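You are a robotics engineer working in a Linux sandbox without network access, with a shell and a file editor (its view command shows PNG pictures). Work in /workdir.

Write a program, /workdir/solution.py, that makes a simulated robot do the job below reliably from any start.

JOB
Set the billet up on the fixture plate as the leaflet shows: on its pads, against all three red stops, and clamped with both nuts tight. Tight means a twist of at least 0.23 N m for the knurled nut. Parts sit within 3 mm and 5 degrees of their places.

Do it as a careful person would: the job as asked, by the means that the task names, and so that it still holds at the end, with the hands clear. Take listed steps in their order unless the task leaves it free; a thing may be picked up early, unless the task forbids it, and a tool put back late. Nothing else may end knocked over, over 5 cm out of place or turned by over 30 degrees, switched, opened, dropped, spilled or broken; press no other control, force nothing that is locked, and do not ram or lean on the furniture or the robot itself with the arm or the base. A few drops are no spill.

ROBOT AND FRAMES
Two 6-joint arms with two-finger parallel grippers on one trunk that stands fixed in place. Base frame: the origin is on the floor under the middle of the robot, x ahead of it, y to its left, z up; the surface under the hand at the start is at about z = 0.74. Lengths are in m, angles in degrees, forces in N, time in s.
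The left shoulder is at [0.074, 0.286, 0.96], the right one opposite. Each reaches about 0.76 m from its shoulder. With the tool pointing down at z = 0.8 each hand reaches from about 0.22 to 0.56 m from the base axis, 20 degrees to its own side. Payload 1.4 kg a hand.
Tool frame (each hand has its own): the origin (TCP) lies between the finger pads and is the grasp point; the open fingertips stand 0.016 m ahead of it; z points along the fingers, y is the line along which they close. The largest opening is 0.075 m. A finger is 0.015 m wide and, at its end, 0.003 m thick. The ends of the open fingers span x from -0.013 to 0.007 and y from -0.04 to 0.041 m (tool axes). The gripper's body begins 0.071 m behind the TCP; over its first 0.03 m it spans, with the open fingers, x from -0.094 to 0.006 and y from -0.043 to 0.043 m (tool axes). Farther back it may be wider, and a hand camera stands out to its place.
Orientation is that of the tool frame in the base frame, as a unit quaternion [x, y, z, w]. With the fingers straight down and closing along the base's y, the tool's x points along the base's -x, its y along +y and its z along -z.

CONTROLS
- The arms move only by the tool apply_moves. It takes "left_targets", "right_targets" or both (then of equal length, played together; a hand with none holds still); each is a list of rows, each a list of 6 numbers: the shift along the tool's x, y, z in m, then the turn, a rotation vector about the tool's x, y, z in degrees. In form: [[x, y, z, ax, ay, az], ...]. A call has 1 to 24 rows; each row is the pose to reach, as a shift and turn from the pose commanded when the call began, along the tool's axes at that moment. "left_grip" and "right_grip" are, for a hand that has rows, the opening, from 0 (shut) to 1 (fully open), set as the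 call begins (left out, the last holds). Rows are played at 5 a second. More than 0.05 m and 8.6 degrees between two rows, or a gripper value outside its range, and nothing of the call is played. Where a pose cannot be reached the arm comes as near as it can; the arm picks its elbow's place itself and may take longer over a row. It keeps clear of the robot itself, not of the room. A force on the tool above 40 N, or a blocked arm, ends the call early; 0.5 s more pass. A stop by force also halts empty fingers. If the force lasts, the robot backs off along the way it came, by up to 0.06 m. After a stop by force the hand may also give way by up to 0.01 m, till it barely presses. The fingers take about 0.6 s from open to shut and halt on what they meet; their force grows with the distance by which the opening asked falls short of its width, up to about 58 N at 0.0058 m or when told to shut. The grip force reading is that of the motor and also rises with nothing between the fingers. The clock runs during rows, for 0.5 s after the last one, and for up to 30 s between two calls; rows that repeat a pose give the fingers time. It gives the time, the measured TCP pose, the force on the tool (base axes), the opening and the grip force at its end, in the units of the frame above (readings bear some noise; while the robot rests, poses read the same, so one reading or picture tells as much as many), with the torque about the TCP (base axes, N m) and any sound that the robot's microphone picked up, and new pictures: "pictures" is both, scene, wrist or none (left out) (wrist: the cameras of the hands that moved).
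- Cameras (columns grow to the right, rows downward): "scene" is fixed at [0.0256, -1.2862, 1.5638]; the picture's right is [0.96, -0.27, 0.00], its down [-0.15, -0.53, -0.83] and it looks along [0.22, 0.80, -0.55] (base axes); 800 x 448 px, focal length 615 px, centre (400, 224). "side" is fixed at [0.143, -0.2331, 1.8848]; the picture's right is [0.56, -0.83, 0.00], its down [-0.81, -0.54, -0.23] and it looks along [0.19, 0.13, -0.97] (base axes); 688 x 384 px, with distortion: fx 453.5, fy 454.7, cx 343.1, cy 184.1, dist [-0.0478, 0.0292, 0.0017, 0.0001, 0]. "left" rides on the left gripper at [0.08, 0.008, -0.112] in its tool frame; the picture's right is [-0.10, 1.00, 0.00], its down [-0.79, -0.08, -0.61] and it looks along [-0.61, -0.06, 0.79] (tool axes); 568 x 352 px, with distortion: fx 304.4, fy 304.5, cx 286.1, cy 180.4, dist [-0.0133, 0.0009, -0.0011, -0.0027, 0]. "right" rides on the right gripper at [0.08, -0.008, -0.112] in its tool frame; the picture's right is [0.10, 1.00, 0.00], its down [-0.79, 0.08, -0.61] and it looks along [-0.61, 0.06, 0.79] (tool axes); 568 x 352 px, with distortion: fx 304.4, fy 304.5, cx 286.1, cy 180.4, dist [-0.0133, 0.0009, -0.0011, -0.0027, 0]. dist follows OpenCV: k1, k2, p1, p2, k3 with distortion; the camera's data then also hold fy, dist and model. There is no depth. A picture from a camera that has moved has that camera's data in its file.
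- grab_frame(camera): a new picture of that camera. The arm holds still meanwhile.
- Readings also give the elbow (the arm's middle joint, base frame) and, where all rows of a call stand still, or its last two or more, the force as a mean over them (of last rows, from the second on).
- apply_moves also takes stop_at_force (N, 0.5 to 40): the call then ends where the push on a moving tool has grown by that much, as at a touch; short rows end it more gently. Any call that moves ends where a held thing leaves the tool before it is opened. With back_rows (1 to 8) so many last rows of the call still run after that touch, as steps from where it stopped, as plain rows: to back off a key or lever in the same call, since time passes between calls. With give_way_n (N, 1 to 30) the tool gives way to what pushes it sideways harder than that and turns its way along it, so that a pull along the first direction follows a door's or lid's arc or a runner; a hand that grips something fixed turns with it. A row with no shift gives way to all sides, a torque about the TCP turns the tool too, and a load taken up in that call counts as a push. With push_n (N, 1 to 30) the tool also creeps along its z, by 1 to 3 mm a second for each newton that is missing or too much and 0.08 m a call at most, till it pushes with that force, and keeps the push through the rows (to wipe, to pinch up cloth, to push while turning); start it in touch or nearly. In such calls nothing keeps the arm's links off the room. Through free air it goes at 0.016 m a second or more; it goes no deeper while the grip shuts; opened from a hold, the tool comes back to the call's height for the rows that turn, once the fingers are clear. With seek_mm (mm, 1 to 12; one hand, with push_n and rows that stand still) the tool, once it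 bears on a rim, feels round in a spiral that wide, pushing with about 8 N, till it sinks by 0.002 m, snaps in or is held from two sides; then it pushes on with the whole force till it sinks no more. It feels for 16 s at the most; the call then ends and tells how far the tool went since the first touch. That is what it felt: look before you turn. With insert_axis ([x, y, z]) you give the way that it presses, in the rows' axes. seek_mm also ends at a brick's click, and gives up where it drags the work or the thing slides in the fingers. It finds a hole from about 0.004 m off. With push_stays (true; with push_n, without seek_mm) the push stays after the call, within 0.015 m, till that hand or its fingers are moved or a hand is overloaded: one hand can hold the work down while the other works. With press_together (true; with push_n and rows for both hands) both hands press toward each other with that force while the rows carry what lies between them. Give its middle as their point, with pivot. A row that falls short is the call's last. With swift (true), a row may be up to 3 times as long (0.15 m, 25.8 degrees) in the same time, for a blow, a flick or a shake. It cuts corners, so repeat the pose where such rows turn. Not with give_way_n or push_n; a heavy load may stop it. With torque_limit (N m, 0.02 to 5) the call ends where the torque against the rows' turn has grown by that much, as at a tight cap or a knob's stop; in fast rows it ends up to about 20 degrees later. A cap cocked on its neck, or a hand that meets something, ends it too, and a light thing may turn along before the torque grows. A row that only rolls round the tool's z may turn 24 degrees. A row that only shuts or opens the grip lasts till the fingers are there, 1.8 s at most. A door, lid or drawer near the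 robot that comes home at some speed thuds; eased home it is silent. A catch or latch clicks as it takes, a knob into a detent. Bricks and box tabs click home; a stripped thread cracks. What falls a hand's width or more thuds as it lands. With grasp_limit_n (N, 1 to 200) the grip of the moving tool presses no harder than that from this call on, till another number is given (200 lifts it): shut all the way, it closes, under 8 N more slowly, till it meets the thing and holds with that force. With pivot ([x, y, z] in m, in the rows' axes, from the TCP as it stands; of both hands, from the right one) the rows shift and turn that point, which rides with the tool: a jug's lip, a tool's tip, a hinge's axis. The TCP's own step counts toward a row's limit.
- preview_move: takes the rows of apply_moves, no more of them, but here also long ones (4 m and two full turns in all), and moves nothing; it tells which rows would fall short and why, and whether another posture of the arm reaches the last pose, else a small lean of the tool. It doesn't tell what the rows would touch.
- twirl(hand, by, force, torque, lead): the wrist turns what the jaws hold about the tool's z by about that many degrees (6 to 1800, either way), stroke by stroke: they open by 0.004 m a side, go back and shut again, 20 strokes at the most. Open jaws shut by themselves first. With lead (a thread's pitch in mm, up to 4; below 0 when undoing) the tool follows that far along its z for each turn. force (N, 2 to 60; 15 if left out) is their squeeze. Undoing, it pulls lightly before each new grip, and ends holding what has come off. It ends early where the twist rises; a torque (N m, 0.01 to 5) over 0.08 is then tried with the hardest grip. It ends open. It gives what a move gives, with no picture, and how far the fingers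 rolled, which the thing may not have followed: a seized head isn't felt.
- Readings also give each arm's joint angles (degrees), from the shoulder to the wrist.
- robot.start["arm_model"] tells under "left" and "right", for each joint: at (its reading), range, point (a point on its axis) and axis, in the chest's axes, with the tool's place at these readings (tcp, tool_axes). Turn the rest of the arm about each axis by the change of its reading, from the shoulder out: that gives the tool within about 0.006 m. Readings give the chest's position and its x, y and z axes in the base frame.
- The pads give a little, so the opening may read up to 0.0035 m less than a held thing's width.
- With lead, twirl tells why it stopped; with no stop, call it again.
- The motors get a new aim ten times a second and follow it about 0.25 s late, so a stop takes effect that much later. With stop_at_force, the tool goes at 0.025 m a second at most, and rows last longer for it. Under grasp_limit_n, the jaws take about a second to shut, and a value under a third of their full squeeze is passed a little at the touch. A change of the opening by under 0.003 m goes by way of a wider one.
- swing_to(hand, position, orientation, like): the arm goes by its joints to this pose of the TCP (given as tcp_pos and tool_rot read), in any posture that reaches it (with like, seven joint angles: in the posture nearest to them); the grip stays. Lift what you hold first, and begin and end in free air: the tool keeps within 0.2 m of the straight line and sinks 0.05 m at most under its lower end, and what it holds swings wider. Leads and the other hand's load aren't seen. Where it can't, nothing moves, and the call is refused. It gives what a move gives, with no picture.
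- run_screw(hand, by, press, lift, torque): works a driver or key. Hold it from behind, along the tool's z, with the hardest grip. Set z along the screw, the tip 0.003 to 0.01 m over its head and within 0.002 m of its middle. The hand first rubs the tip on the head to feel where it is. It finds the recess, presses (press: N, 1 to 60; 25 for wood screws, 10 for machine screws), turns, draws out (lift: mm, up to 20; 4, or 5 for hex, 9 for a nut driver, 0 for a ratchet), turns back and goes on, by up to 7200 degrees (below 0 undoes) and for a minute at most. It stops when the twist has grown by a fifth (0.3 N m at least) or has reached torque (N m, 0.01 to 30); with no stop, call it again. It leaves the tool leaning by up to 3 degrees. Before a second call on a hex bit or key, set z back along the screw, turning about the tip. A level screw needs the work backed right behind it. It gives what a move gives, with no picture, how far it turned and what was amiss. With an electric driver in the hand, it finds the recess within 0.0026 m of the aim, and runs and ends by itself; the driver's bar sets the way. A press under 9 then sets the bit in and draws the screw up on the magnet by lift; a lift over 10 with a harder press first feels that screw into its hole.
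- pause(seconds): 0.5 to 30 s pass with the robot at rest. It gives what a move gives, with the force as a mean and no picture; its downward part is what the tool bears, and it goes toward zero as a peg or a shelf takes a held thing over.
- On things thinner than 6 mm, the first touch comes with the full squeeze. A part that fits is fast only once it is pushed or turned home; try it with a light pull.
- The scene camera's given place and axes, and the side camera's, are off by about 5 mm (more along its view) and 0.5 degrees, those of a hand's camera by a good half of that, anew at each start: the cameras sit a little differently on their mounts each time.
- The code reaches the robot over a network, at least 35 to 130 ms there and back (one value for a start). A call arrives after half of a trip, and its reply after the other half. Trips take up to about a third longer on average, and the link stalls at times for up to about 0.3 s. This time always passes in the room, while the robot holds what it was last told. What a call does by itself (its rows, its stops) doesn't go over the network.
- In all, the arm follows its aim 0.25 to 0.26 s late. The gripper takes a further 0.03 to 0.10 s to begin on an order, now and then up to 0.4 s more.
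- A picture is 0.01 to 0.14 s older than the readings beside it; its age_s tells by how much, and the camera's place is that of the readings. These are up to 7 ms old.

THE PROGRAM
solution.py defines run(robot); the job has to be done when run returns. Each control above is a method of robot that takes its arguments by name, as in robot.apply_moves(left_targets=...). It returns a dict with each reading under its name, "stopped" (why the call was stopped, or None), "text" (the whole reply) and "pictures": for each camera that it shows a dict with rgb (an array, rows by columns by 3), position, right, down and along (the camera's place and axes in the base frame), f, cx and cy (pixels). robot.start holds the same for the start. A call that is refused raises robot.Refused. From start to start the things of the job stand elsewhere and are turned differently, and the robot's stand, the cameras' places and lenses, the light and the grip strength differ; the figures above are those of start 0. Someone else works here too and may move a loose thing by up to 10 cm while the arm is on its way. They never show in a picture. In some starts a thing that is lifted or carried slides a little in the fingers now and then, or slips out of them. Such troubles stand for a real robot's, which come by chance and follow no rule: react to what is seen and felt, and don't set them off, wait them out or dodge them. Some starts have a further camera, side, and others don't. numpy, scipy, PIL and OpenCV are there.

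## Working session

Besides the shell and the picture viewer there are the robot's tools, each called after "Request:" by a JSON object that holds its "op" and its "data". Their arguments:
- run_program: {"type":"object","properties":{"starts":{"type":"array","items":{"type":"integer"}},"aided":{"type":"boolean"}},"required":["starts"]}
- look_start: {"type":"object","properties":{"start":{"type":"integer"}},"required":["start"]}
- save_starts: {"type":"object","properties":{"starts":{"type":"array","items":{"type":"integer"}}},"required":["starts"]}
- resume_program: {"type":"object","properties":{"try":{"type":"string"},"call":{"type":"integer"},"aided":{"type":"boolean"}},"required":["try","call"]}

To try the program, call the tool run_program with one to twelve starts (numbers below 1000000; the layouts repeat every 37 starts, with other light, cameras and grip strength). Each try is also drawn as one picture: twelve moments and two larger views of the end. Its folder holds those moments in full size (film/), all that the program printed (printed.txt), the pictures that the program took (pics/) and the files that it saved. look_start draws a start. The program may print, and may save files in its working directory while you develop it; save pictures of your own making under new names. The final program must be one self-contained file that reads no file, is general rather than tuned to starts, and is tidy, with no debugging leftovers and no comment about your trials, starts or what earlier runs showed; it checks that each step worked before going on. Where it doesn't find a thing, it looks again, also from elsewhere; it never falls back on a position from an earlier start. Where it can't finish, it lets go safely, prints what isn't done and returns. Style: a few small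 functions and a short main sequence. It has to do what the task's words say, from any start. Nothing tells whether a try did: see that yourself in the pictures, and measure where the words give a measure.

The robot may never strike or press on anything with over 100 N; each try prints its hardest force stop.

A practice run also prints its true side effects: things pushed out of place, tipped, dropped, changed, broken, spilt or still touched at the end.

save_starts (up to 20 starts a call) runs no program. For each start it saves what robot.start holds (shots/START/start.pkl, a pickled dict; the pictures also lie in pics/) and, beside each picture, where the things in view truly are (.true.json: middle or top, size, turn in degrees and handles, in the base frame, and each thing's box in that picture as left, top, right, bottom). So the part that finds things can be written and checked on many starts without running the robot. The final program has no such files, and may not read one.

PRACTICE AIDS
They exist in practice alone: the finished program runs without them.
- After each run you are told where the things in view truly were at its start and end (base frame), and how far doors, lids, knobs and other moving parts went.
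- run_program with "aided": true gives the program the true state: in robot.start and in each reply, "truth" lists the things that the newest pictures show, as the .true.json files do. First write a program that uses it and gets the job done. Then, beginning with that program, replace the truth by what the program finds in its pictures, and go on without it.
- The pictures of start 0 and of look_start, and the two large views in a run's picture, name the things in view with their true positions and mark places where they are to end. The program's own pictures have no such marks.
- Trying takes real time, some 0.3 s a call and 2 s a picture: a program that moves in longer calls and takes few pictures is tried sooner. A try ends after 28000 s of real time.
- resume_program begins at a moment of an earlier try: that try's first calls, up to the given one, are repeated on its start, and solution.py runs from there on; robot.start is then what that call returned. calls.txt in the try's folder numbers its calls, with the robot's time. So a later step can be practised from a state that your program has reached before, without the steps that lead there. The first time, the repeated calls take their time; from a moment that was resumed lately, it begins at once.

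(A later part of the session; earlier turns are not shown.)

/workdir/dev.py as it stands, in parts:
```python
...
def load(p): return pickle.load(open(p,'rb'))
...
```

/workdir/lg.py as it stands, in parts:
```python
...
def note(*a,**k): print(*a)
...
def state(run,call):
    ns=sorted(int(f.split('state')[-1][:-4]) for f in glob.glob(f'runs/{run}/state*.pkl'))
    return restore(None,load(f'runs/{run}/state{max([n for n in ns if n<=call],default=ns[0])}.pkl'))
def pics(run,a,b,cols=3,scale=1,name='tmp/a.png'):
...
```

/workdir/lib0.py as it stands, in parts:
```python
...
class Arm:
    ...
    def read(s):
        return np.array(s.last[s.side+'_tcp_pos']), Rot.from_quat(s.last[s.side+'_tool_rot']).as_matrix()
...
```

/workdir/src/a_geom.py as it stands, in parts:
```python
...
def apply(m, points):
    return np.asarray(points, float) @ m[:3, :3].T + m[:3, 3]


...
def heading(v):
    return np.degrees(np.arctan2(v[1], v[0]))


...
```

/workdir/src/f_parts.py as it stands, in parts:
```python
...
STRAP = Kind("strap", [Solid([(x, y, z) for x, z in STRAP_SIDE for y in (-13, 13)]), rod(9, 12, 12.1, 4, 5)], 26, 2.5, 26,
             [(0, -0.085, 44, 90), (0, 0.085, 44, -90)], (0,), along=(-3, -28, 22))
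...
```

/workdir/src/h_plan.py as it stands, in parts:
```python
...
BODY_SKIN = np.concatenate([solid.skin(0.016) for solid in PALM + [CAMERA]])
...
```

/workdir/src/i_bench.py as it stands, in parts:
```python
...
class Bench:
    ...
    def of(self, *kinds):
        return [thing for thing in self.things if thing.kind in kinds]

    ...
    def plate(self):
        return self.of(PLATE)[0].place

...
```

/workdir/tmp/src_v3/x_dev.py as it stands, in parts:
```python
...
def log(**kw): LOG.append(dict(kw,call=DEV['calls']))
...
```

```bash
cd /workdir && grep -vE "checkpoint|plugs|refine" runs/032_start6/notes.txt | sed -n '/plan strap/,$p' | cut -c1-190 | head -120
```

```text
445 plan strap right (35, 0, -28) 27.2 31.4 direct
456 approach [(1.52, array([0.3, 0.2, 0. ]))]
459 CALL stopped in row 6 (right hand): the force on the tool passed its limit at 49 N (the readings are from after the stop); the commanded pose is now the measured one
461 CALL stopped in row 8 (right hand): the force on the tool passed its limit at 48 N (the readings are from after the stop); the commanded pose is now the measured one
462 CALL stopped in row 10 (right hand): the force on the tool passed its limit at 48 N (the readings are from after the stop); the commanded pose is now the measured one
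463 CALL right hand out of reach, approached as far as the arm can: row 11 (row 11: the arm would meet the robot's body; short by 0.004 m and 0.0 degrees)
464 CALL right hand out of reach, approached as far as the arm can: row 2 (row 2: the arm would meet the robot's body; short by 0.004 m and 1.0 degrees)
465 CALL right hand out of reach, approached as far as the arm can: row 2 (row 2: the arm would meet the robot's body; short by 0.005 m and 1.0 degrees)
466 gripped 0.0 [ 5.1 -1.5  9.4]
467 CALL stopped in row 1 (right hand): the force on the tool passed its limit at 55 N (the readings are from after the stop); the commanded pose is now the measured one
468 TROUBLE the strap was not picked up
480 search 3 [(1.14, array([ 0.263, -0.295,  0.746]), 1.0), (0.3, array([ 0.223, -0.176,  0.746]), 1.0)]
495 search 7 [(1.14, array([ 0.263, -0.295,  0.746]), 1.0), (0.45, array([ 0.223, -0.176,  0.746]), 1.0)]
557 search all [(1.14, array([ 0.263, -0.295,  0.746]), 1.0), (0.46, array([ 0.223, -0.176,  0.746]), 1.0)]
557 plan strap right (35, 0, -28) 28.1 32.2 direct
566 approach [(0.75, array([0.1, 0.5, 0.6]))]
572 gripped 0.0252 [0.3 0.8 0.8]
576 line up [ 0.1  1.1 -0.1] [1.21 1.04 0.71 0.63 0.24] [-1.3 -0.4 -0.9]
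582 insert 0 0 [-0.4  0.6] [ 4.6  9.3 19.9] [-2. -7. 13.]
589 TROUBLE the strap is no longer where it was
599 search 3 [(1.31, array([ 0.264, -0.295,  0.746]), 1.0)]
611 search 7 [(1.31, array([ 0.264, -0.295,  0.746]), 1.0)]
673 search all [(1.18, array([ 0.264, -0.295,  0.746]), 1.0), (0.47, array([0.791, 0.531, 0.746]), 1.0)]
673 plan strap right (-10, 0, -3) 0.9 1.6 direct
680 approach [(1.64, array([-0.1,  0.2,  0.1]))]
686 gripped 0.0256 [-0.2  0.1  0.4]
692 line up [ 0.  -0.5 -0. ] [1.54 1.44 1.07 0.94 1.01] [0. 0. 0.]
696 insert 0 0 [-0.3 -0. ] [ 0.8 -1.6  8. ] [-1. -0.  5.]
703 confirm True [-1.6  0.4  0.   0.   0.   0.6]
709 TROUBLE no way was found to carry the strap
716 search 3 [(0.44, array([0.793, 0.53 , 0.746]), 1.0)]
725 search 7 [(0.46, array([0.792, 0.531, 0.746]), 1.0)]
787 search all [(0.46, array([0.792, 0.531, 0.746]), 1.0)]
792 TROUBLE no way was found to carry the strap
799 search 3 [(0.44, array([0.793, 0.53 , 0.746]), 1.0)]
808 search 7 [(0.44, array([0.793, 0.53 , 0.746]), 1.0)]
870 search all [(0.44, array([0.793, 0.53 , 0.746]), 1.0)]
875 TROUBLE no way was found to carry the strap
875 END Traceback (most recent call last):
  File "solution.py", line 1581, in run
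    for kind in STEPS: set_all(bench,kind)
                       ~~~~~~~^^^^^^^^^^^^
  File "solution.py", line 1453, in set_all
    raise Trouble(f"a {kind.name} is not in its place")
<run_path>.Trouble: a strap is not in its place
```

```bash
cd /workdir && grep -vE "checkpoint|plugs|refine|EXP" runs/032_start43/notes.txt | cut -c1-190 | head -130
```

```text
99 stock [11, 11] lea0.87 rac1.74 was1.14 bil1.22 str1.17 str1.08 nut2.12 nut1.76 sto1.50 sto1.43 sto1.40 pad1.40 pad1.29 pad1.12 was1.52 was1.50 hee0.83 hee0.80
99 plan pad left (0, 0, 0) 0.1 0.3 direct
102 LEAN 000 [(167.0, 0, 0.755)]
104 approach [(1.15, array([ 0.2,  0.1, -0.4])), (0.47, array([ 4.5, -0.3,  0.4]))]
110 gripped 0.0146 [-0.4  0.2  1.6]
115 line up [ 0.1 -0.  -0.6] [1.83 1.87 1.86 1.02 0.52] [-0.1  0.1 -0.1]
121 insert 0 0 [-0.2 -0.5] [ 1.  -1.4 -1.7] [ 2. -1.  3.]
128 confirm True [-0.2 -0.4 -0.   0.   0.   0. ]
128 plan pad left (-25, 0, 0) 2.0 3.8 direct
137 approach [(1.18, array([-0.2, -0.6,  0.1])), (0.56, array([-2. ,  0.3,  0.3]))]
143 gripped 0.0146 [-1.  -0.2 -0.3]
148 line up [ 1.1  1.4 -0.5] [1.41 1.5  1.62 1.78 1.87] [-5.  -0.7  8. ]
152 insert 0 0 [-0.1 -0.4] [ 0.2 -0.3  2.1] [-1.  2.  3.]
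159 TROUBLE the pad is no longer where it was
169 search 3 [(1.27, array([0.184, 0.112, 0.754]), 1.0), (1.05, array([ 0.285, -0.021,  0.773]), 0.0)]
169 plan pad right (-85, 0, 0) 0.5 15.3 [[0.44, -0.25, 0.75], [-1.0, 0.0, 0.0]]
178 approach [(1.05, array([-0.3,  0.9, -0.1])), (0.58, array([-4.9, -3.3,  5.8]))]
184 gripped 0.0146 [-0.1 -0.2  0.5]
192 plan pad right (-45, 0, 0) 3.6 10.9 [[0.36, -0.09, 0.75], [0.0, 0.0, 1.0]]
198 approach [(1.06, array([ 0.2, -7.1, -0.5])), (0.67, array([-6.3, -6.5,  5.7]))]
198 plan pad right (-50, 0, 0) 3.0 11.1 [[0.32, -0.17, 0.75], [0.0, 0.0, 1.0]]
204 approach [(1.05, array([ 0.4, -0.1,  0.3])), (0.7, array([-6.2,  0.3,  6.3]))]
209 gripped 0.0146 [1.  0.6 1.3]
214 line up [ 0.9 -0.3 -1. ] [1.56 1.64 1.65 1.74 1.07] [1.3 0.1 0.8]
217 insert 0 0 [-0.4  0.2] [-0.4  0.2  0. ] [-1. -0.  4.]
219 plan pad right (5, 0, 0) 1.3 1.5 direct
228 approach [(1.61, array([ 0.9,  0.3, -0.6])), (1.15, array([ 1. ,  0.3, 12.6]))]
235 gripped 0.0146 [-0.4  0.3  0.5]
240 line up [ 0.4  0.4 -0.3] [1.59 1.62 1.55 0.28 0.39] [-0.9  0.1 -0.5]
243 insert 0 0 [-0.5  0.1] [ 0.5  1.  -1.5] [1. 0. 3.]
250 confirm True [-0.2  0.2 -0.   0.   0.   0. ]
250 plan pad left (-25, 0, 0) 2.2 3.9 direct
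261 approach []
261 TROUBLE the pad is no longer where it was
272 search 3 [(0.75, array([ 0.313, -0.068,  0.778]), 1.0)]
287 search 7 [(0.75, array([ 0.313, -0.068,  0.778]), 1.0)]
349 search all [(0.75, array([ 0.313, -0.068,  0.778]), 1.0)]
349 plan pad left (0, 0, 0) 0.5 1.0 direct
355 approach []
355 TROUBLE the pad is no longer where it was
365 search 3 [(0.68, array([0.183, 0.112, 0.754]), 1.0)]
381 search 7 [(0.7, array([0.183, 0.112, 0.754]), 1.0)]
443 search all [(0.7, array([0.183, 0.112, 0.754]), 1.0)]
443 plan pad left (-25, 0, 0) 2.5 4.2 direct
450 approach []
456 gripped 0.0143 [ 0.2 -0.6  0.5]
461 line up [ 0.6  1.  -0.3] [1.54 1.65 1.76 1.83 1.88] [0.3 0.3 0.2]
468 insert 0 0 [-1.  -1.3] [-0.6 -1.1 -1.3] [ 0. -0.  0.]
475 confirm True [ 0.1 -0.3 -0.2  0.   0.   0. ]
475 plan stop left (0, 0, 0) 0.1 0.3 direct
483 approach [(2.36, array([ 1.7, -0.3, -0.9]))]
489 LEAN 001 [(167.0, 0, 0.755)]
489 gripped 0.0146 [-0.3  0.5  0.7]
494 line up [ 1.4  1.1 -0.5] [1.77 1.86 1.89 0.84 0.63] [-0.4  0.2 -0.2]
501 insert 0 0 [-0.   1.1] [1.3 0.2 8.4] [ 0. -1.  6.]
503 line up [-0.3  0.1  0.1] [1.5  1.65 1.68 1.12 0.98] [0.  0.1 0. ]
507 insert 0 0 [-0.3  0.4] [ 1.5 -1.  -0.5] [-0. -0.  0.]
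508 LEAN 000 [(167.0, 0, 0.755)]
515 confirm True [-0.2  0.1 -1.1  0.   0.   0. ]
515 plan stop left (5, 0, 0) 0.2 0.5 direct
520 approach [(1.53, array([ 0.2, -0.3, -0.8]))]
525 gripped 0.0146 [-0.1 -0.2  0.9]
530 line up [1.3 0.6 0.1] [1.5  1.7  0.46 0.44 0.45] [-1.4 -0.  -0.8]
533 insert 0 0 [0.1 0.3] [ 1.1 -0.5  0.3] [ 3. -4. -0.]
540 confirm True [-0.1  0.  -1.   0.   0.   0. ]
540 plan stop right (10, 0, 0) 0.3 1.0 direct
547 approach [(1.73, array([ 0.4,  0.9, -0.7]))]
552 gripped 0.0149 [0.3 0.8 0.7]
557 line up [ 0.2  0.4 -0.4] [1.51 1.69 1.32 0.91 0.82] [-0.8  0.2 -0.5]
560 insert 0 0 [ 0.1 -0.2] [ 0.4  0.4 -2.1] [-1. -1.  1.]
570 confirm True [ 0.2 -0.  -0.8  0.   0.   0. ]
570 plan billet left (10, 0, 0) 0.3 1.6 direct
581 approach [(1.61, array([-0. , -0.3, -0.4]))]
587 gripped 0.0559 [ 0.2 -0.3  0.7]
592 line up [1.4 0.1 0.1] [1.54 1.06 0.96 0.56 0.29] [-0.4 -0.1 -0.2]
647 line up [ 0.9 -0.1  0.6] [1.6  1.06 0.97 0.52 0.29] [-0.4 -0.2 -0.2]
649 billet low [-4.9 -4.6  4. ] [ 1. -1. -3.]
650 billet [2.9 3.4 0.5] [-2. -3. -2.]
651 billet [ 2.7  3.3 -0.1] [-2. -5.  5.]
652 billet [ 2.9  2.4 -1.4] [-2.  1.  0.]
653 LEAN 344 [(90.0, 0, 0.793)]
659 confirm True [ 1.5 -1.3 -0.1  0.   0.  -0.4]
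659 plan heel pillar left (-5, 0, 0) 0.4 0.9 direct
665 approach [(1.57, array([-0.3,  0.1,  0.3])), (1.3, array([-0.3,  0.1,  0.3]))]
671 gripped 0.0189 [ 0.1 -0.   0.6]
676 line up [0.3 0.7 0. ] [0.43 0.97 0.96 1.08 1.2 ] [-1.3 -0.2 14.7]
679 insert 0 0 [-0.2 -0.1] [ 0.6 -0.9 -3.7] [-0. -0.  1.]
688 confirm True [-0.4  0.3  0.2  0.   0.   0. ]
688 plan heel pillar left (15, 0, 0) 0.5 1.7 direct
694 approach [(1.26, array([-0.6,  0.4,  0.1])), (1.16, array([-0.6,  0.4,  0.1]))]
700 gripped 0.0189 [-0.1 -0.4 -1. ]
705 line up [2.1 0.6 0.3] [0.91 0.95 0.42 0.5  0.54] [-0.8 -0.2 -0.4]
710 insert 0 0 [ 0.3 -0.2] [ 1.4 -1.4 11.2] [ 1. -2.  4.]
712 line up [-0.4  0.1  0.1] [0.84 0.78 0.56 0.44 0.44] [-0.2  0.2 -0.1]
719 insert 0 0 [-1.3  0.2] [-0.4 -0.7 -0.7] [-2.  3. -1.]
726 confirm True [-0.6 -0.1  0.2  0.   0.   0. ]
726 plan strap right (35, 0, -28) 27.2 31.4 direct
737 approach [(1.36, array([0.3, 0.3, 0.5]))]
741 gripped 0.0257 [0.2 0.2 0.1]
745 line up [0.4 0.7 0.2] [0.94 1.05 0.53 0.43 0.38] [ 0.2 -0.   0.2]
752 insert 0 0 [0.7 0.5] [ 5.6 10.2 20.8] [-2. -7. 15.]
754 line up [0.6 0.5 0.3] [0.72 0.7  0.62 0.64 0.67] [-0.5  0.6 -0.4]
758 insert 0 0 [-0.4  0.2] [-1.2  2.3  9.8] [-1. -6.  9.]
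759 LEAN 234 [(89.0, 0, 0.793)]
765 TROUBLE the strap is no longer where it was
775 search 3 [(1.39, array([ 0.265, -0.295,  0.746]), 1.0)]
788 search 7 [(1.25, array([ 0.265, -0.295,  0.746]), 1.0)]
850 search all [(1.24, array([ 0.265, -0.295,  0.746]), 1.0), (0.46, array([0.792, 0.529, 0.746]), 1.0)]
850 plan strap right (0, 0, -3) 1.5 2.1 direct
857 approach [(1.53, array([-0.5, -0.5,  0.3]))]
863 gripped 0.0254 [-1.1  0.3 -0.9]
869 line up [0.8 0.1 0.4] [1.65 1.61 1.38 1.11 0.98] [ 0.8 -0.1  0.5]
871 insert 0 0 [-0.6 -0.2] [-0.  -2.7 18.9] [-2. -2. 13.]
872 LEAN 035 [(89.0, 1, 0.793)]
878 TROUBLE the strap is no longer where it was
888 search 3 [(0.46, array([0.792, 0.529, 0.746]), 1.0)]
901 search 7 [(0.46, array([0.792, 0.529, 0.746]), 1.0)]
963 search all [(0.46, array([0.79 , 0.53 , 0.746]), 1.0)]
967 TROUBLE no way was found to carry the strap
974 search 3 [(0.45, array([0.791, 0.53 , 0.746]), 1.0)]
983 search 7 [(0.45, array([0.791, 0.53 , 0.746]), 1.0)]
1045 search all [(0.45, array([0.791, 0.53 , 0.746]), 1.0), (0.27, array([ 0.325, -0.131,  0.816]), 1.0)]
1045 plan strap right (-5, 0, -3) 4.8 5.4 direct
1050 LEAN 034 [(89.0, 1, 0.793)]
1053 approach []
1059 LEAN 025 [(89.0, 0, 0.793)]
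1059 gripped 0.0281 [-0.2  0.3  0.9]
1065 line up [ 0.4 -0.5 -0.3] [0.98 1.   0.93 0.89 0.82] [ 1.1 -0.1  0.7]
1069 insert 0 0 [0.  0.3] [ 1.6  0.2 18. ] [ 0.  3. 16.]
1076 TROUBLE the strap is no longer where it was
```

Request:
{"op": "look_start", "data": {"start": 6}}

```text
t: 0.0
left_tcp_pos: [0.2528, 0.4764, 0.9952]
left_tool_rot: [-0.001, 1.0, 0.007, 0.0]
left_contact_force: [-0.6, -0.3, 0.0]
left_ft_torque: [0.03, 0.01, -0.01]
left_opening: 0.075
left_grip_force: 0.1
left_joint angles: [-36.4, 4.6, 0.0, 96.4, 78.5, 90.6, -36.2]
left_elbow: [0.0929, 0.324, 1.2231]
right_tcp_pos: [0.2576, -0.0924, 0.9965]
right_tool_rot: [-0.002, 1.0, -0.001, 0.001]
right_contact_force: [0.0, 0.4, -0.3]
right_ft_torque: [0.03, -0.01, 0.0]
right_opening: 0.075
right_grip_force: 0.0
right_joint angles: [40.8, 10.2, 0.0, 89.6, 80.1, 90.2, 40.6]
right_elbow: [0.111, -0.2559, 1.22]
chest position: [0.0001, 0.0001, 0.9601]
chest axes: [[1.0, -0.0002, 0.0], [0.0002, 1.0, 0.0], [0.0, 0.0, 1.0]]
pictures: runs/033_start6/pics/000_scene.png, runs/033_start6/pics/000_right.png, runs/033_start6/pics/000_left.png, runs/033_start6/pics/000_side.png
```

View /workdir/runs/033_start6/pics/000_scene.png

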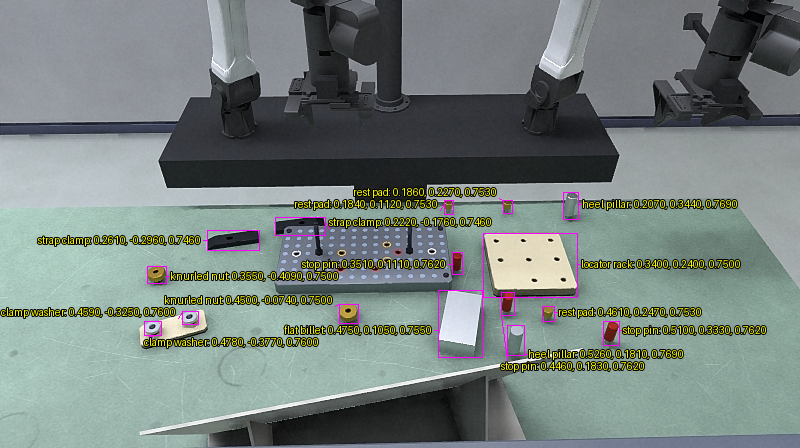

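View /workdir/runs/033_start6/pics/000_right.png

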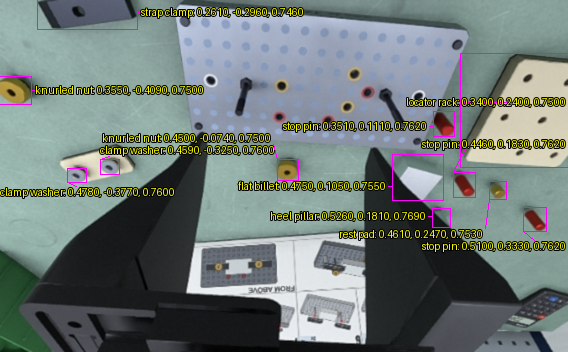

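```bash
cd /workdir && cat > tmp/x.py <<'E'
exec(open('lg.py').read())
np.set_printoptions(precision=3)
for run,a,b in (('032_start6',455,468),('032_start6',565,574),('032_start43',736,743)):
    B=state(run,a); A=B.arms[0]; L=load(f'runs/{run}/log.pkl')
    print(run,B.plate[:3,3],heading(B.plate[:3,0]),[ (t.centre,heading(t.place[:3,0])) for t in B.of(STRAP)], 'model',A.model[:6],A.model[16:])
    for l in L:
        if 'raw' in l and a<=l['call']<=b:
            A.note(l['raw']); T=A.tool
            P=apply(T,BODY_SKIN); R=apply(A.read,BODY_SKIN)
            f=lambda P:(P[P[:,2]<.853,0].min(initial=9), P[P[:,0]<.168,2].min(initial=9))
            print(l['call'],T[:3,3],'z',T[:3,2],'y',T[:3,1],'true %.3f %.3f'%f(P),'read %.3f %.3f'%f(R),l['raw']['right_contact_force'],A.q.round())
E
python - < tmp/x.py; ls runs/032_start6/pics | sed -n '1,400p' | tail -60 | tr '\n' ' '
```

```text
032_start6 [ 0.32  -0.048  0.765] 0.43062867931930016 [(array([ 0.223, -0.175,  0.746]), 100.66548823265023), (array([ 0.263, -0.295,  0.746]), -78.73625889665834)] model [ 0.934  0.322  0.214 -2.473  1.222  1.976] [-0.007 -0.001  0.002  0.138 -0.778]
455 [ 0.229 -0.209  0.813] z [ 0.03   0.56  -0.828] y [-0.975  0.198  0.099] true 0.180 9.000 read 0.184 9.000 [-0.1, 0.1, 0.9] [ 10.  -6. 154.  25. -35. -65.]
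456 [ 0.229 -0.209  0.813] z [ 0.03   0.56  -0.828] y [-0.976  0.197  0.098] true 0.181 9.000 read 0.184 9.000 [0.5, 0.2, 0.0] [ 10.  -6. 154.  25. -35. -65.]
457 [ 0.229 -0.208  0.783] z [ 0.034  0.562 -0.826] y [-0.975  0.201  0.097] true 0.175 9.000 read 0.178 9.000 [0.4, -0.3, 1.3] [ 10.   2. 157.  13. -35. -65.]
458 [ 0.227 -0.208  0.773] z [ 0.028  0.574 -0.818] y [-0.97   0.214  0.117] true 0.174 9.000 read 0.177 9.000 [-6.7, -8.9, 28.8] [  9.   6. 158.  10. -36. -64.]
459 [ 0.228 -0.208  0.775] z [ 0.029  0.579 -0.815] y [-0.969  0.217  0.12 ] true 0.174 9.000 read 0.177 9.000 [-1.1, -0.6, 2.7] [  9.   5. 158.  10. -36. -64.]
460 [ 0.228 -0.208  0.775] z [ 0.029  0.579 -0.815] y [-0.969  0.217  0.119] true 0.175 9.000 read 0.177 9.000 [0.5, -2.2, 3.6] [  9.   5. 158.  10. -36. -65.]
461 [ 0.228 -0.208  0.776] z [ 0.028  0.579 -0.815] y [-0.969  0.217  0.121] true 0.175 9.000 read 0.177 9.000 [-0.4, -1.0, 2.3] [  9.   5. 158.  11. -36. -64.]
462 [ 0.228 -0.208  0.775] z [ 0.034  0.572 -0.819] y [-0.971  0.212  0.108] true 0.174 9.000 read 0.177 9.000 [-1.2, -0.9, 3.0] [  9.   5. 158.  10. -35. -65.]
463 [ 0.227 -0.209  0.773] z [ 0.032  0.556 -0.83 ] y [-0.975  0.199  0.096] true 0.173 9.000 read 0.176 9.000 [-6.2, -12.3, 34.5] [ 10.   5. 158.   9. -34. -65.]
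464 [ 0.227 -0.209  0.773] z [ 0.032  0.556 -0.83 ] y [-0.975  0.199  0.096] true 0.173 9.000 read 0.176 9.000 [-6.6, -13.0, 35.4] [ 10.   5. 158.   9. -34. -65.]
465 [ 0.227 -0.209  0.773] z [ 0.032  0.556 -0.83 ] y [-0.975  0.199  0.096] true 0.173 9.000 read 0.176 9.000 [-5.4, -12.2, 35.0] [ 10.   5. 158.   9. -34. -65.]
466 [ 0.246 -0.213  0.771] z [ 0.093  0.531 -0.842] y [-0.98   0.197  0.016] true 0.186 9.000 read 0.189 9.000 [-1.3, -11.2, 26.3] [ 10.   6. 158.   6. -32. -66.]
467 [ 0.231 -0.209  0.774] z [ 0.045  0.554 -0.832] y [-0.978  0.196  0.077] true 0.176 9.000 read 0.179 9.000 [-0.8, 0.3, 1.7] [ 10.   5. 158.   9. -34. -65.]
468 [ 0.215 -0.212  0.807] z [-0.002  0.533 -0.846] y [-0.979  0.173  0.111] true 0.171 0.865 read 0.174 0.864 [-0.1, -0.5, -1.1] [ 11.  -6. 156.  26. -33. -66.]
032_start6 [ 0.32  -0.048  0.765] 0.43062867931930016 [(array([ 0.263, -0.295,  0.746]), -78.73625889665834)] model [ 0.934  0.322  0.214 -2.473  1.222  1.976] [-0.007 -0.001  0.002  0.138 -0.778]
565 [ 0.228 -0.209  0.813] z [ 0.031  0.558 -0.83 ] y [-0.974  0.202  0.1  ] true 0.179 9.000 read 0.182 9.000 [-0.1, 0.5, 1.3] [ 10.  -6. 154.  25. -34. -65.]
566 [ 0.228 -0.209  0.813] z [ 0.031  0.558 -0.83 ] y [-0.974  0.203  0.1  ] true 0.179 9.000 read 0.182 9.000 [0.3, -0.2, 0.9] [ 10.  -6. 154.  25. -34. -65.]
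567 [ 0.229 -0.208  0.782] z [ 0.03   0.56  -0.828] y [-0.974  0.203  0.101] true 0.176 9.000 read 0.178 9.000 [0.0, -0.3, 0.2] [ 10.   3. 157.  13. -35. -65.]
568 [ 0.23  -0.208  0.763] z [ 0.031  0.56  -0.828] y [-0.974  0.203  0.101] true 0.176 9.000 read 0.179 9.000 [0.7, 0.0, 1.9] [ 10.   9. 158.   6. -35. -65.]
569 [ 0.23  -0.208  0.763] z [ 0.032  0.56  -0.828] y [-0.974  0.205  0.101] true 0.176 9.000 read 0.179 9.000 [0.0, 0.2, 1.2] [ 10.   9. 158.   6. -34. -65.]
570 [ 0.23  -0.208  0.763] z [ 0.032  0.56  -0.828] y [-0.974  0.205  0.101] true 0.176 9.000 read 0.179 9.000 [0.2, 0.4, 1.2] [ 10.   9. 158.   6. -34. -65.]
571 [ 0.229 -0.209  0.763] z [ 0.033  0.56  -0.828] y [-0.973  0.207  0.101] true 0.175 9.000 read 0.177 9.000 [-0.1, 0.4, 1.1] [ 10.   9. 159.   6. -34. -64.]
572 [ 0.22  -0.208  0.762] z [ 0.005  0.566 -0.824] y [-0.971  0.201  0.132] true 0.168 0.900 read 0.170 9.000 [-2.7, -0.9, 5.7] [ 10.   9. 159.   7. -35. -65.]
573 [ 0.222 -0.21   0.798] z [ 0.014  0.556 -0.831] y [-0.972  0.204  0.12 ] true 0.173 9.000 read 0.176 9.000 [-0.2, -0.2, -2.3] [ 10.  -2. 156.  21. -34. -65.]
574 [ 0.223 -0.211  0.867] z [ 0.013  0.553 -0.833] y [-0.971  0.205  0.121] true 9.000 9.000 read 9.000 9.000 [-2.6, 1.8, -2.7] [ 10. -16. 146.  44. -34. -65.]
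032_start43 [ 0.32  -0.048  0.765] 0.4601409594500462 [(array([ 0.223, -0.175,  0.746]), 100.4109709595754), (array([ 0.263, -0.296,  0.746]), -78.63097555382595)] model [ 0.903  0.42   0.225 -2.547  1.239  1.817] [-0.007 -0.001  0.002  0.146 -0.818]
736 [ 0.229 -0.209  0.813] z [ 0.041  0.559 -0.828] y [-0.974  0.207  0.091] true 0.178 9.000 read 0.181 9.000 [-0.6, -0.2, 0.6] [ 10.  -6. 155.  24. -34. -64.]
737 [ 0.228 -0.209  0.812] z [ 0.041  0.559 -0.828] y [-0.974  0.207  0.091] true 0.178 9.000 read 0.181 9.000 [-0.6, -0.6, 0.6] [ 10.  -6. 155.  24. -34. -64.]
738 [ 0.228 -0.209  0.782] z [ 0.037  0.558 -0.829] y [-0.974  0.207  0.096] true 0.174 9.000 read 0.176 9.000 [1.8, -0.1, 1.0] [ 10.   2. 158.  13. -34. -64.]
739 [ 0.228 -0.208  0.763] z [ 0.034  0.558 -0.829] y [-0.974  0.205  0.098] true 0.174 9.000 read 0.177 9.000 [0.9, -0.8, 1.4] [ 10.   9. 159.   5. -34. -64.]
740 [ 0.228 -0.208  0.763] z [ 0.034  0.558 -0.829] y [-0.974  0.205  0.098] true 0.174 9.000 read 0.177 9.000 [-0.3, -0.8, 0.4] [ 10.   9. 159.   5. -34. -64.]
741 [ 0.221 -0.207  0.763] z [ 0.012  0.565 -0.825] y [-0.973  0.197  0.121] true 0.169 9.000 read 0.172 9.000 [-1.6, -0.3, 4.6] [ 10.   9. 159.   6. -35. -65.]
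742 [ 0.222 -0.209  0.799] z [ 0.015  0.556 -0.831] y [-0.973  0.2    0.116] true 0.174 9.000 read 0.177 9.000 [0.2, -0.2, -3.0] [ 10.  -3. 156.  21. -34. -65.]
743 [ 0.223 -0.209  0.867] z [ 0.012  0.555 -0.832] y [-0.973  0.199  0.119] true 9.000 9.000 read 9.000 9.000 [-1.1, 0.1, -4.5] [ 10. -16. 147.  44. -34. -65.]
705_left.json 705_left.png 707_left.json 707_left.png 709_left.json 709_left.png 711_left.json 711_left.png 713_left.json 713_left.png 715_left.json 715_left.png 717_left.json 717_left.png 719_left.json 719_left.png 721_left.json 721_left.png 723_left.json 723_left.png 725_left.json 725_left.png 727_left.json 727_left.png 730_left.json 730_left.png 732_left.json 732_left.png 735_right.json 735_right.png 737_right.json 737_right.png 740_right.json 740_right.png 743_right.json 743_right.png 752_right.json 752_right.png 762_right.json 762_right.png 764_right.json 764_right.png 768_left.json 768_left.png 770_left.json 770_left.png 773_left.json 773_left.png 775_left.json 775_left.png 777_left.json 777_left.png 779_left.json 779_left.png 782_left.json 782_left.png 784_left.json 784_left.png 786_left.json 786_left.png 
```

```bash
cd /workdir && cat > tmp/x.py <<'E'
exec(open('lg.py').read())
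pics('032_start43',726,760,3,1.0)
E
python - < tmp/x.py; sed -n '/^726 plan/,/^765/p' runs/032_start43/notes.txt | cut -c1-160
```

```text
726 plan strap right (35, 0, -28) 27.2 31.4 direct
737 approach [(1.36, array([0.3, 0.3, 0.5]))]
737 refine [1.77 1.9  1.71] [-0.1 -0.2  0.3]
740 refine [1.77 1.88 1.7  1.56] [-0.2  0.  -0.4]
741 gripped 0.0257 [0.2 0.2 0.1]
745 plugs 30
745 line up [0.4 0.7 0.2] [0.94 1.05 0.53 0.43 0.38] [ 0.2 -0.   0.2]
752 insert 0 0 [0.7 0.5] [ 5.6 10.2 20.8] [-2. -7. 15.]
754 plugs 30
754 line up [0.6 0.5 0.3] [0.72 0.7  0.62 0.64 0.67] [-0.5  0.6 -0.4]
758 insert 0 0 [-0.4  0.2] [-1.2  2.3  9.8] [-1. -6.  9.]
759 LEAN 234 [(89.0, 0, 0.793)]
760 --- checkpoint
765 plugs 51
```

View /workdir/tmp/a.png

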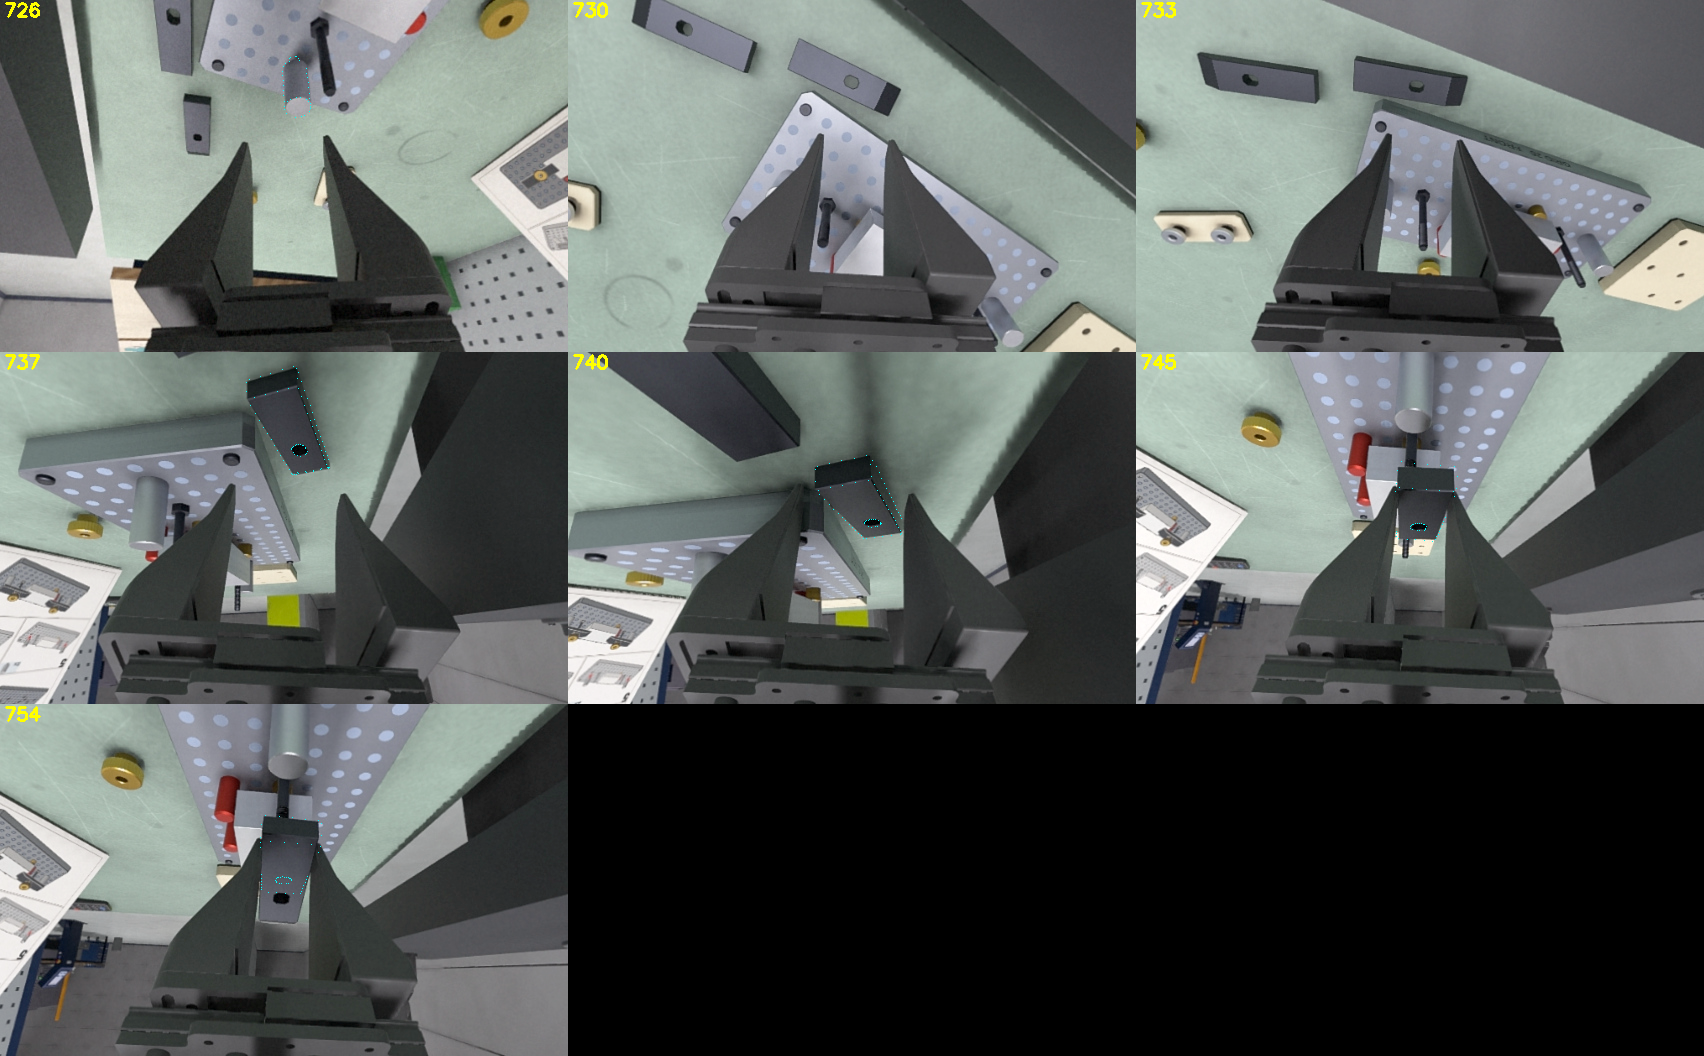

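```bash
cd /workdir; for d in runs/02[4-9]_* runs/03[0-2]_*; do [ -f $d/notes.txt ] || continue; echo "${d:5} $(grep -c checkpoint $d/notes.txt) $(grep -h done $d/printed.txt | head -1) | $(grep -E 'TROUBLE|left the|thud|fell' $d/notes.txt | cut -d' ' -f1,3- | sed 's/is no longer where it was/gone/; s/the //g' | cut -c1-60 | head -5 | tr '\n' ';')"; done
```

```text
024_start0 32 done | 
024_start20 31 done | 
024_start4 36 done | 
024_start9 33 done | 
025_start13 31 done | 
025_start14 33 done | 236 heard: thud;237 stopped in row 4 (left hand): held thing left tool; comm;239 left arm was stopped on its way: stopped in row 4 (left ;729 nut was not picked up;
025_start17 32 done | 
025_start2 29  | 522 right arm was stopped on its way: out of reach;524 right arm was stopped on its way: out of reach;590 right arm was stopped on its way: out of reach;591 right arm was stopped on its way: out of reach;654 right arm was stopped on its way: out of reach;
025_start23 21  | 292 right arm was stopped on its way: stopped in row 4 (righ;345 stop gone;397 no way was found to carry billet;408 no way was found to carry billet;419 no way was found to carry billet;
025_start28 20  | 155 no way was found to carry pad;411 no way was found to carry billet;420 no way was found to carry billet;430 no way was found to carry billet;440 no way was found to carry billet;
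025_start31 21  | 98 pad gone;185 no way was found to carry pad;341 no way was found to carry billet;353 no way was found to carry billet;363 no way was found to carry billet;
025_start5 34 done | 251 left arm was stopped on its way: stopped in row 4 (left ;475 stops so far: 1, hardest at 40 N | stopped in row 3 (rig;477 right arm was stopped on its way: stopped in row 3 (righ;
026_start2 32 done | 441 strap gone;
026_start23 18  | 343 billet gone;355 no way was found to carry billet;365 no way was found to carry billet;375 no way was found to carry billet;385 no way was found to carry billet;
026_start26 10  | 152 no way was found to carry pad;163 no way was found to carry pad;174 no way was found to carry pad;185 no way was found to carry pad;196 no way was found to carry pad;
026_start27 31 done | 
026_start28 20  | 106 pad gone;155 pad gone;416 billet was not picked up;444 billet was not picked up;529 no way was found to carry billet;
026_start31 33 done | 155 no way was found to carry pad;
026_start33 33 done | 
026_start35 32 done | 
026_start8 22  | 347 no way was found to carry heel pillar;357 there is no place to look from;357 there is no place to look from;419 no way was found to carry heel pillar;427 there is no place to look from;
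027_start1 32 done | 395 stopped in row 1 (right hand): held thing left tool; com;397 right arm was stopped on its way: stopped in row 1 (righ;
027_start10 33 done | 573 stopped in row 1 (right hand): held thing left tool; com;575 right arm was stopped on its way: stopped in row 1 (righ;597 nut gone;
027_start23 23  | 392 no way was found to carry heel pillar;408 no way was found to carry heel pillar;424 no way was found to carry heel pillar;440 no way was found to carry heel pillar;456 no way was found to carry heel pillar;
027_start26 31 done | 
027_start28 9  | 105 pad gone;186 pad could not be gripped;230 pad could not be gripped;253 pad could not be gripped;274 heard: thud;
027_start3 31 done | 
027_start6 10  | 141 pad gone;161 pad gone;194 no way was found to carry pad;213 no way was found to carry pad;232 no way was found to carry pad;
027_start7 10  | 168 pad gone;184 pad gone;205 pad gone;215 right arm was stopped on its way: out of reach;227 right arm was stopped on its way: out of reach;
027_start8 31 done | 
028_start23 6  | 404 heel pillar could not be gripped;492 no way was found to carry heel pillar;506 no way was found to carry heel pillar;531 no way was found to carry heel pillar;545 no way was found to carry heel pillar;
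029_start23 16 done | 441 strap gone;
030_start11 14  | 130 pad gone;188 pad was not picked up;199 pad could not be gripped;291 pad gone;409 pad gone;
030_start12 31 done | 
030_start15 33 done | 108 pad gone;
030_start16 31 done | 
030_start18 32 done | 404 strap gone;
030_start19 31 done | 
030_start28 33 done | 702 nut gone;
030_start6 26  | 443 strap could not be gripped;474 strap could not be gripped;505 strap could not be gripped;535 strap could not be gripped;565 strap could not be gripped;
030_start7 31 done | 
031_start11 31 done | 
031_start21 37 done | 170 pad gone;440 heel pillar gone;
031_start22 32 done | 397 strap gone;
031_start24 33 done | 303 stopped in row 6 (left hand): held thing left tool; comm;305 billet was not picked up;
031_start25 33 done | 364 stopped in row 15 (left hand): held thing left tool; com;366 left arm was stopped on its way: stopped in row 15 (left;
031_start29 33 done | 160 pad gone;
031_start30 33 done | 
031_start32 31 done | 
031_start6 13  | 188 pad gone;228 pad could not be gripped;236 pad could not be gripped;246 pad could not be gripped;256 pad could not be gripped;
032_start23 32 done | 
032_start34 31 done | 
032_start36 31 done | 594 stopped in row 6 (right hand): held thing left tool; com;596 nut slipped out of fingers;
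032_start39 31 done | 
032_start43 36  | 159 pad gone;261 pad gone;355 pad gone;765 strap gone;878 strap gone;
032_start6 27  | 468 strap was not picked up;589 strap gone;709 no way was found to carry strap;792 no way was found to carry strap;875 no way was found to carry strap;
032_start64 31 done | 
032_start65 33 done | 189 pad is not seen in its place;
```

```bash
cd /workdir && cat > tmp/x.py <<'E'
import glob,re,collections
C=collections.defaultdict(list); S=[]
for f in sorted(glob.glob('runs/02[5-9]_*/notes.txt')+glob.glob('runs/03[0-2]_*/notes.txt')):
    kind=None
    for l in open(f):
        w=l.split()
        if len(w)>2 and w[1]=='plan': kind=w[2]; way=l[l.index('('):l.index(')')+1]; first=True
        if len(w)>2 and w[1]=='insert':
            v=[list(map(float,x.split())) for x in re.findall(r'\[([^\]]*)\]',l)]
            if first: C[kind].append((v[1][2],f[5:-10],w[0],way))
            first=False
        if len(w)>2 and w[1]=='line':
            v=[list(map(float,x.split())) for x in re.findall(r'\[([^\]]*)\]',l)]
            if len(v)>2 and max(map(abs,v[2]))>4: print(f[5:-10],kind,way,l.strip()[:130])
for k,v in C.items():
    z=sorted(v); print(k,len(z),'n>7:',sum(x[0]>7 for x in z),[x[0] for x in z if 3.5<x[0]<=9])
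print([x for x in C['strap'] if x[0]>4])
E
python - < tmp/x.py
```

```text
025_start17 heel (-45, 0, 0) 423 line up [ 0.1  0.3 -0.1] [1.66 1.86 1.87 1.68 1.36] [-3.   0.4  4.6]
025_start23 stop (10, 0, 0) 232 line up [2.4 0.6 0.2] [0.88 1.27 1.31 1.52 1.62] [ 1.7  0.4 10.6]
025_start23 stop (-50, 0, 0) 330 line up [ 0.2  0.1 -0.3] [0.17 0.4  0.45 0.57 0.31] [-12.    1.    9.6]
026_start27 stop (10, 0, 0) 206 line up [0.2 0.7 0.1] [1.09 1.24 1.41 1.56 1.64] [1.4 0.1 9.2]
026_start31 heel (30, 0, 0) 427 line up [-0.3  0.7 -0.4] [0.57 0.72 0.85 0.87 0.6 ] [3.5 0.1 5.9]
026_start35 heel (-45, 0, 0) 387 line up [ 0.4 -0.1 -0.4] [1.35 1.51 1.65 1.63 1.46] [-3.2  0.2  4.8]
030_start12 stop (35, 0, 0) 275 line up [ 0.3  0.3 -0.5] [1.15 1.21 1.45 1.57 1.33] [ 5.1 -0.   7.7]
030_start16 stop (10, 0, 0) 231 line up [-0.   0.6 -0.1] [1.26 1.49 1.72 1.8  1.33] [ 1.  -0.   7.1]
030_start6 pad (-25, 0, 0) 179 line up [-0.3 -0.1 -0.6] [1.52 1.64 1.71 1.75 1.7 ] [-4.2 -0.6  7. ]
031_start11 heel (35, 0, 0) 364 line up [-0.8  0.1  0.1] [0.6  0.81 1.2  1.29 1.28] [ 7.6 -0.3 11.1]
031_start21 heel (25, 0, 0) 417 line up [ 0.4 -0.1  0.4] [0.54 0.62 0.59 0.83 0.81] [ 6.3 -0.7 13.6]
031_start24 heel (30, 0, 0) 405 line up [-0.3 -0.1 -0.2] [0.7  0.94 1.15 1.26 1.28] [ 5.  -0.5  9.1]
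031_start6 pad (-25, 0, 0) 150 line up [ 1.2  1.4 -0.2] [1.6  1.72 1.8  1.84 1.83] [-4.2 -0.5  5.3]
032_start36 nut (0, 0, 0) 590 line up [ 0.5  0.2 -0.3] [1.03 1.48 1.6  1.63 1.61] [ 0.2  0.1 13.9]
032_start43 pad (-25, 0, 0) 148 line up [ 1.1  1.4 -0.5] [1.41 1.5  1.62 1.78 1.87] [-5.  -0.7  8. ]
032_start43 heel (-5, 0, 0) 676 line up [0.3 0.7 0. ] [0.43 0.97 0.96 1.08 1.2 ] [-1.3 -0.2 14.7]
pad 153 n>7: 15 [4.2, 6.8, 6.8]
stop 139 n>7: 17 [4.6, 8.4, 8.7]
heel 82 n>7: 12 [7.2]
strap 81 n>7: 6 [8.0]
washer 72 n>7: 4 [3.6, 3.6, 3.6, 3.7, 3.9, 4.0, 4.1, 4.1, 4.1, 4.1, 4.5, 4.8, 4.8, 5.1]
nut 71 n>7: 3 [4.0, 4.1, 4.1, 4.2, 4.3, 4.3, 4.4, 4.5, 4.6, 4.6, 4.7, 4.7, 4.7, 4.8, 4.8, 4.8, 4.9, 4.9, 4.9, 5.0, 5.0, 5.0, 5.0, 5.0, 5.1, 5.2, 5.2, 5.2, 5.2, 5.2, 5.3, 5.3, 5.3, 5.3, 5.3, 5.3, 5.4, 5.5, 5.5, 5.5, 5.5, 5.5, 5.5, 5.7, 5.7, 5.8, 5.8, 5.9, 5.9, 5.9, 5.9, 5.9, 6.0, 6.0, 6.1, 6.1, 6.1, 6.2, 6.3, 6.3, 6.4, 6.5, 6.7, 6.7, 6.8, 6.9, 6.9, 7.8, 8.8]
[(23.1, '025_start2', '494', '(15, 180, -3)'), (20.8, '032_start43', '752', '(35, 0, -28)'), (18.9, '032_start43', '871', '(0, 0, -3)'), (18.0, '032_start43', '1069', '(-5, 0, -3)'), (19.9, '032_start6', '582', '(35, 0, -28)'), (8.0, '032_start6', '696', '(-10, 0, -3)')]
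```

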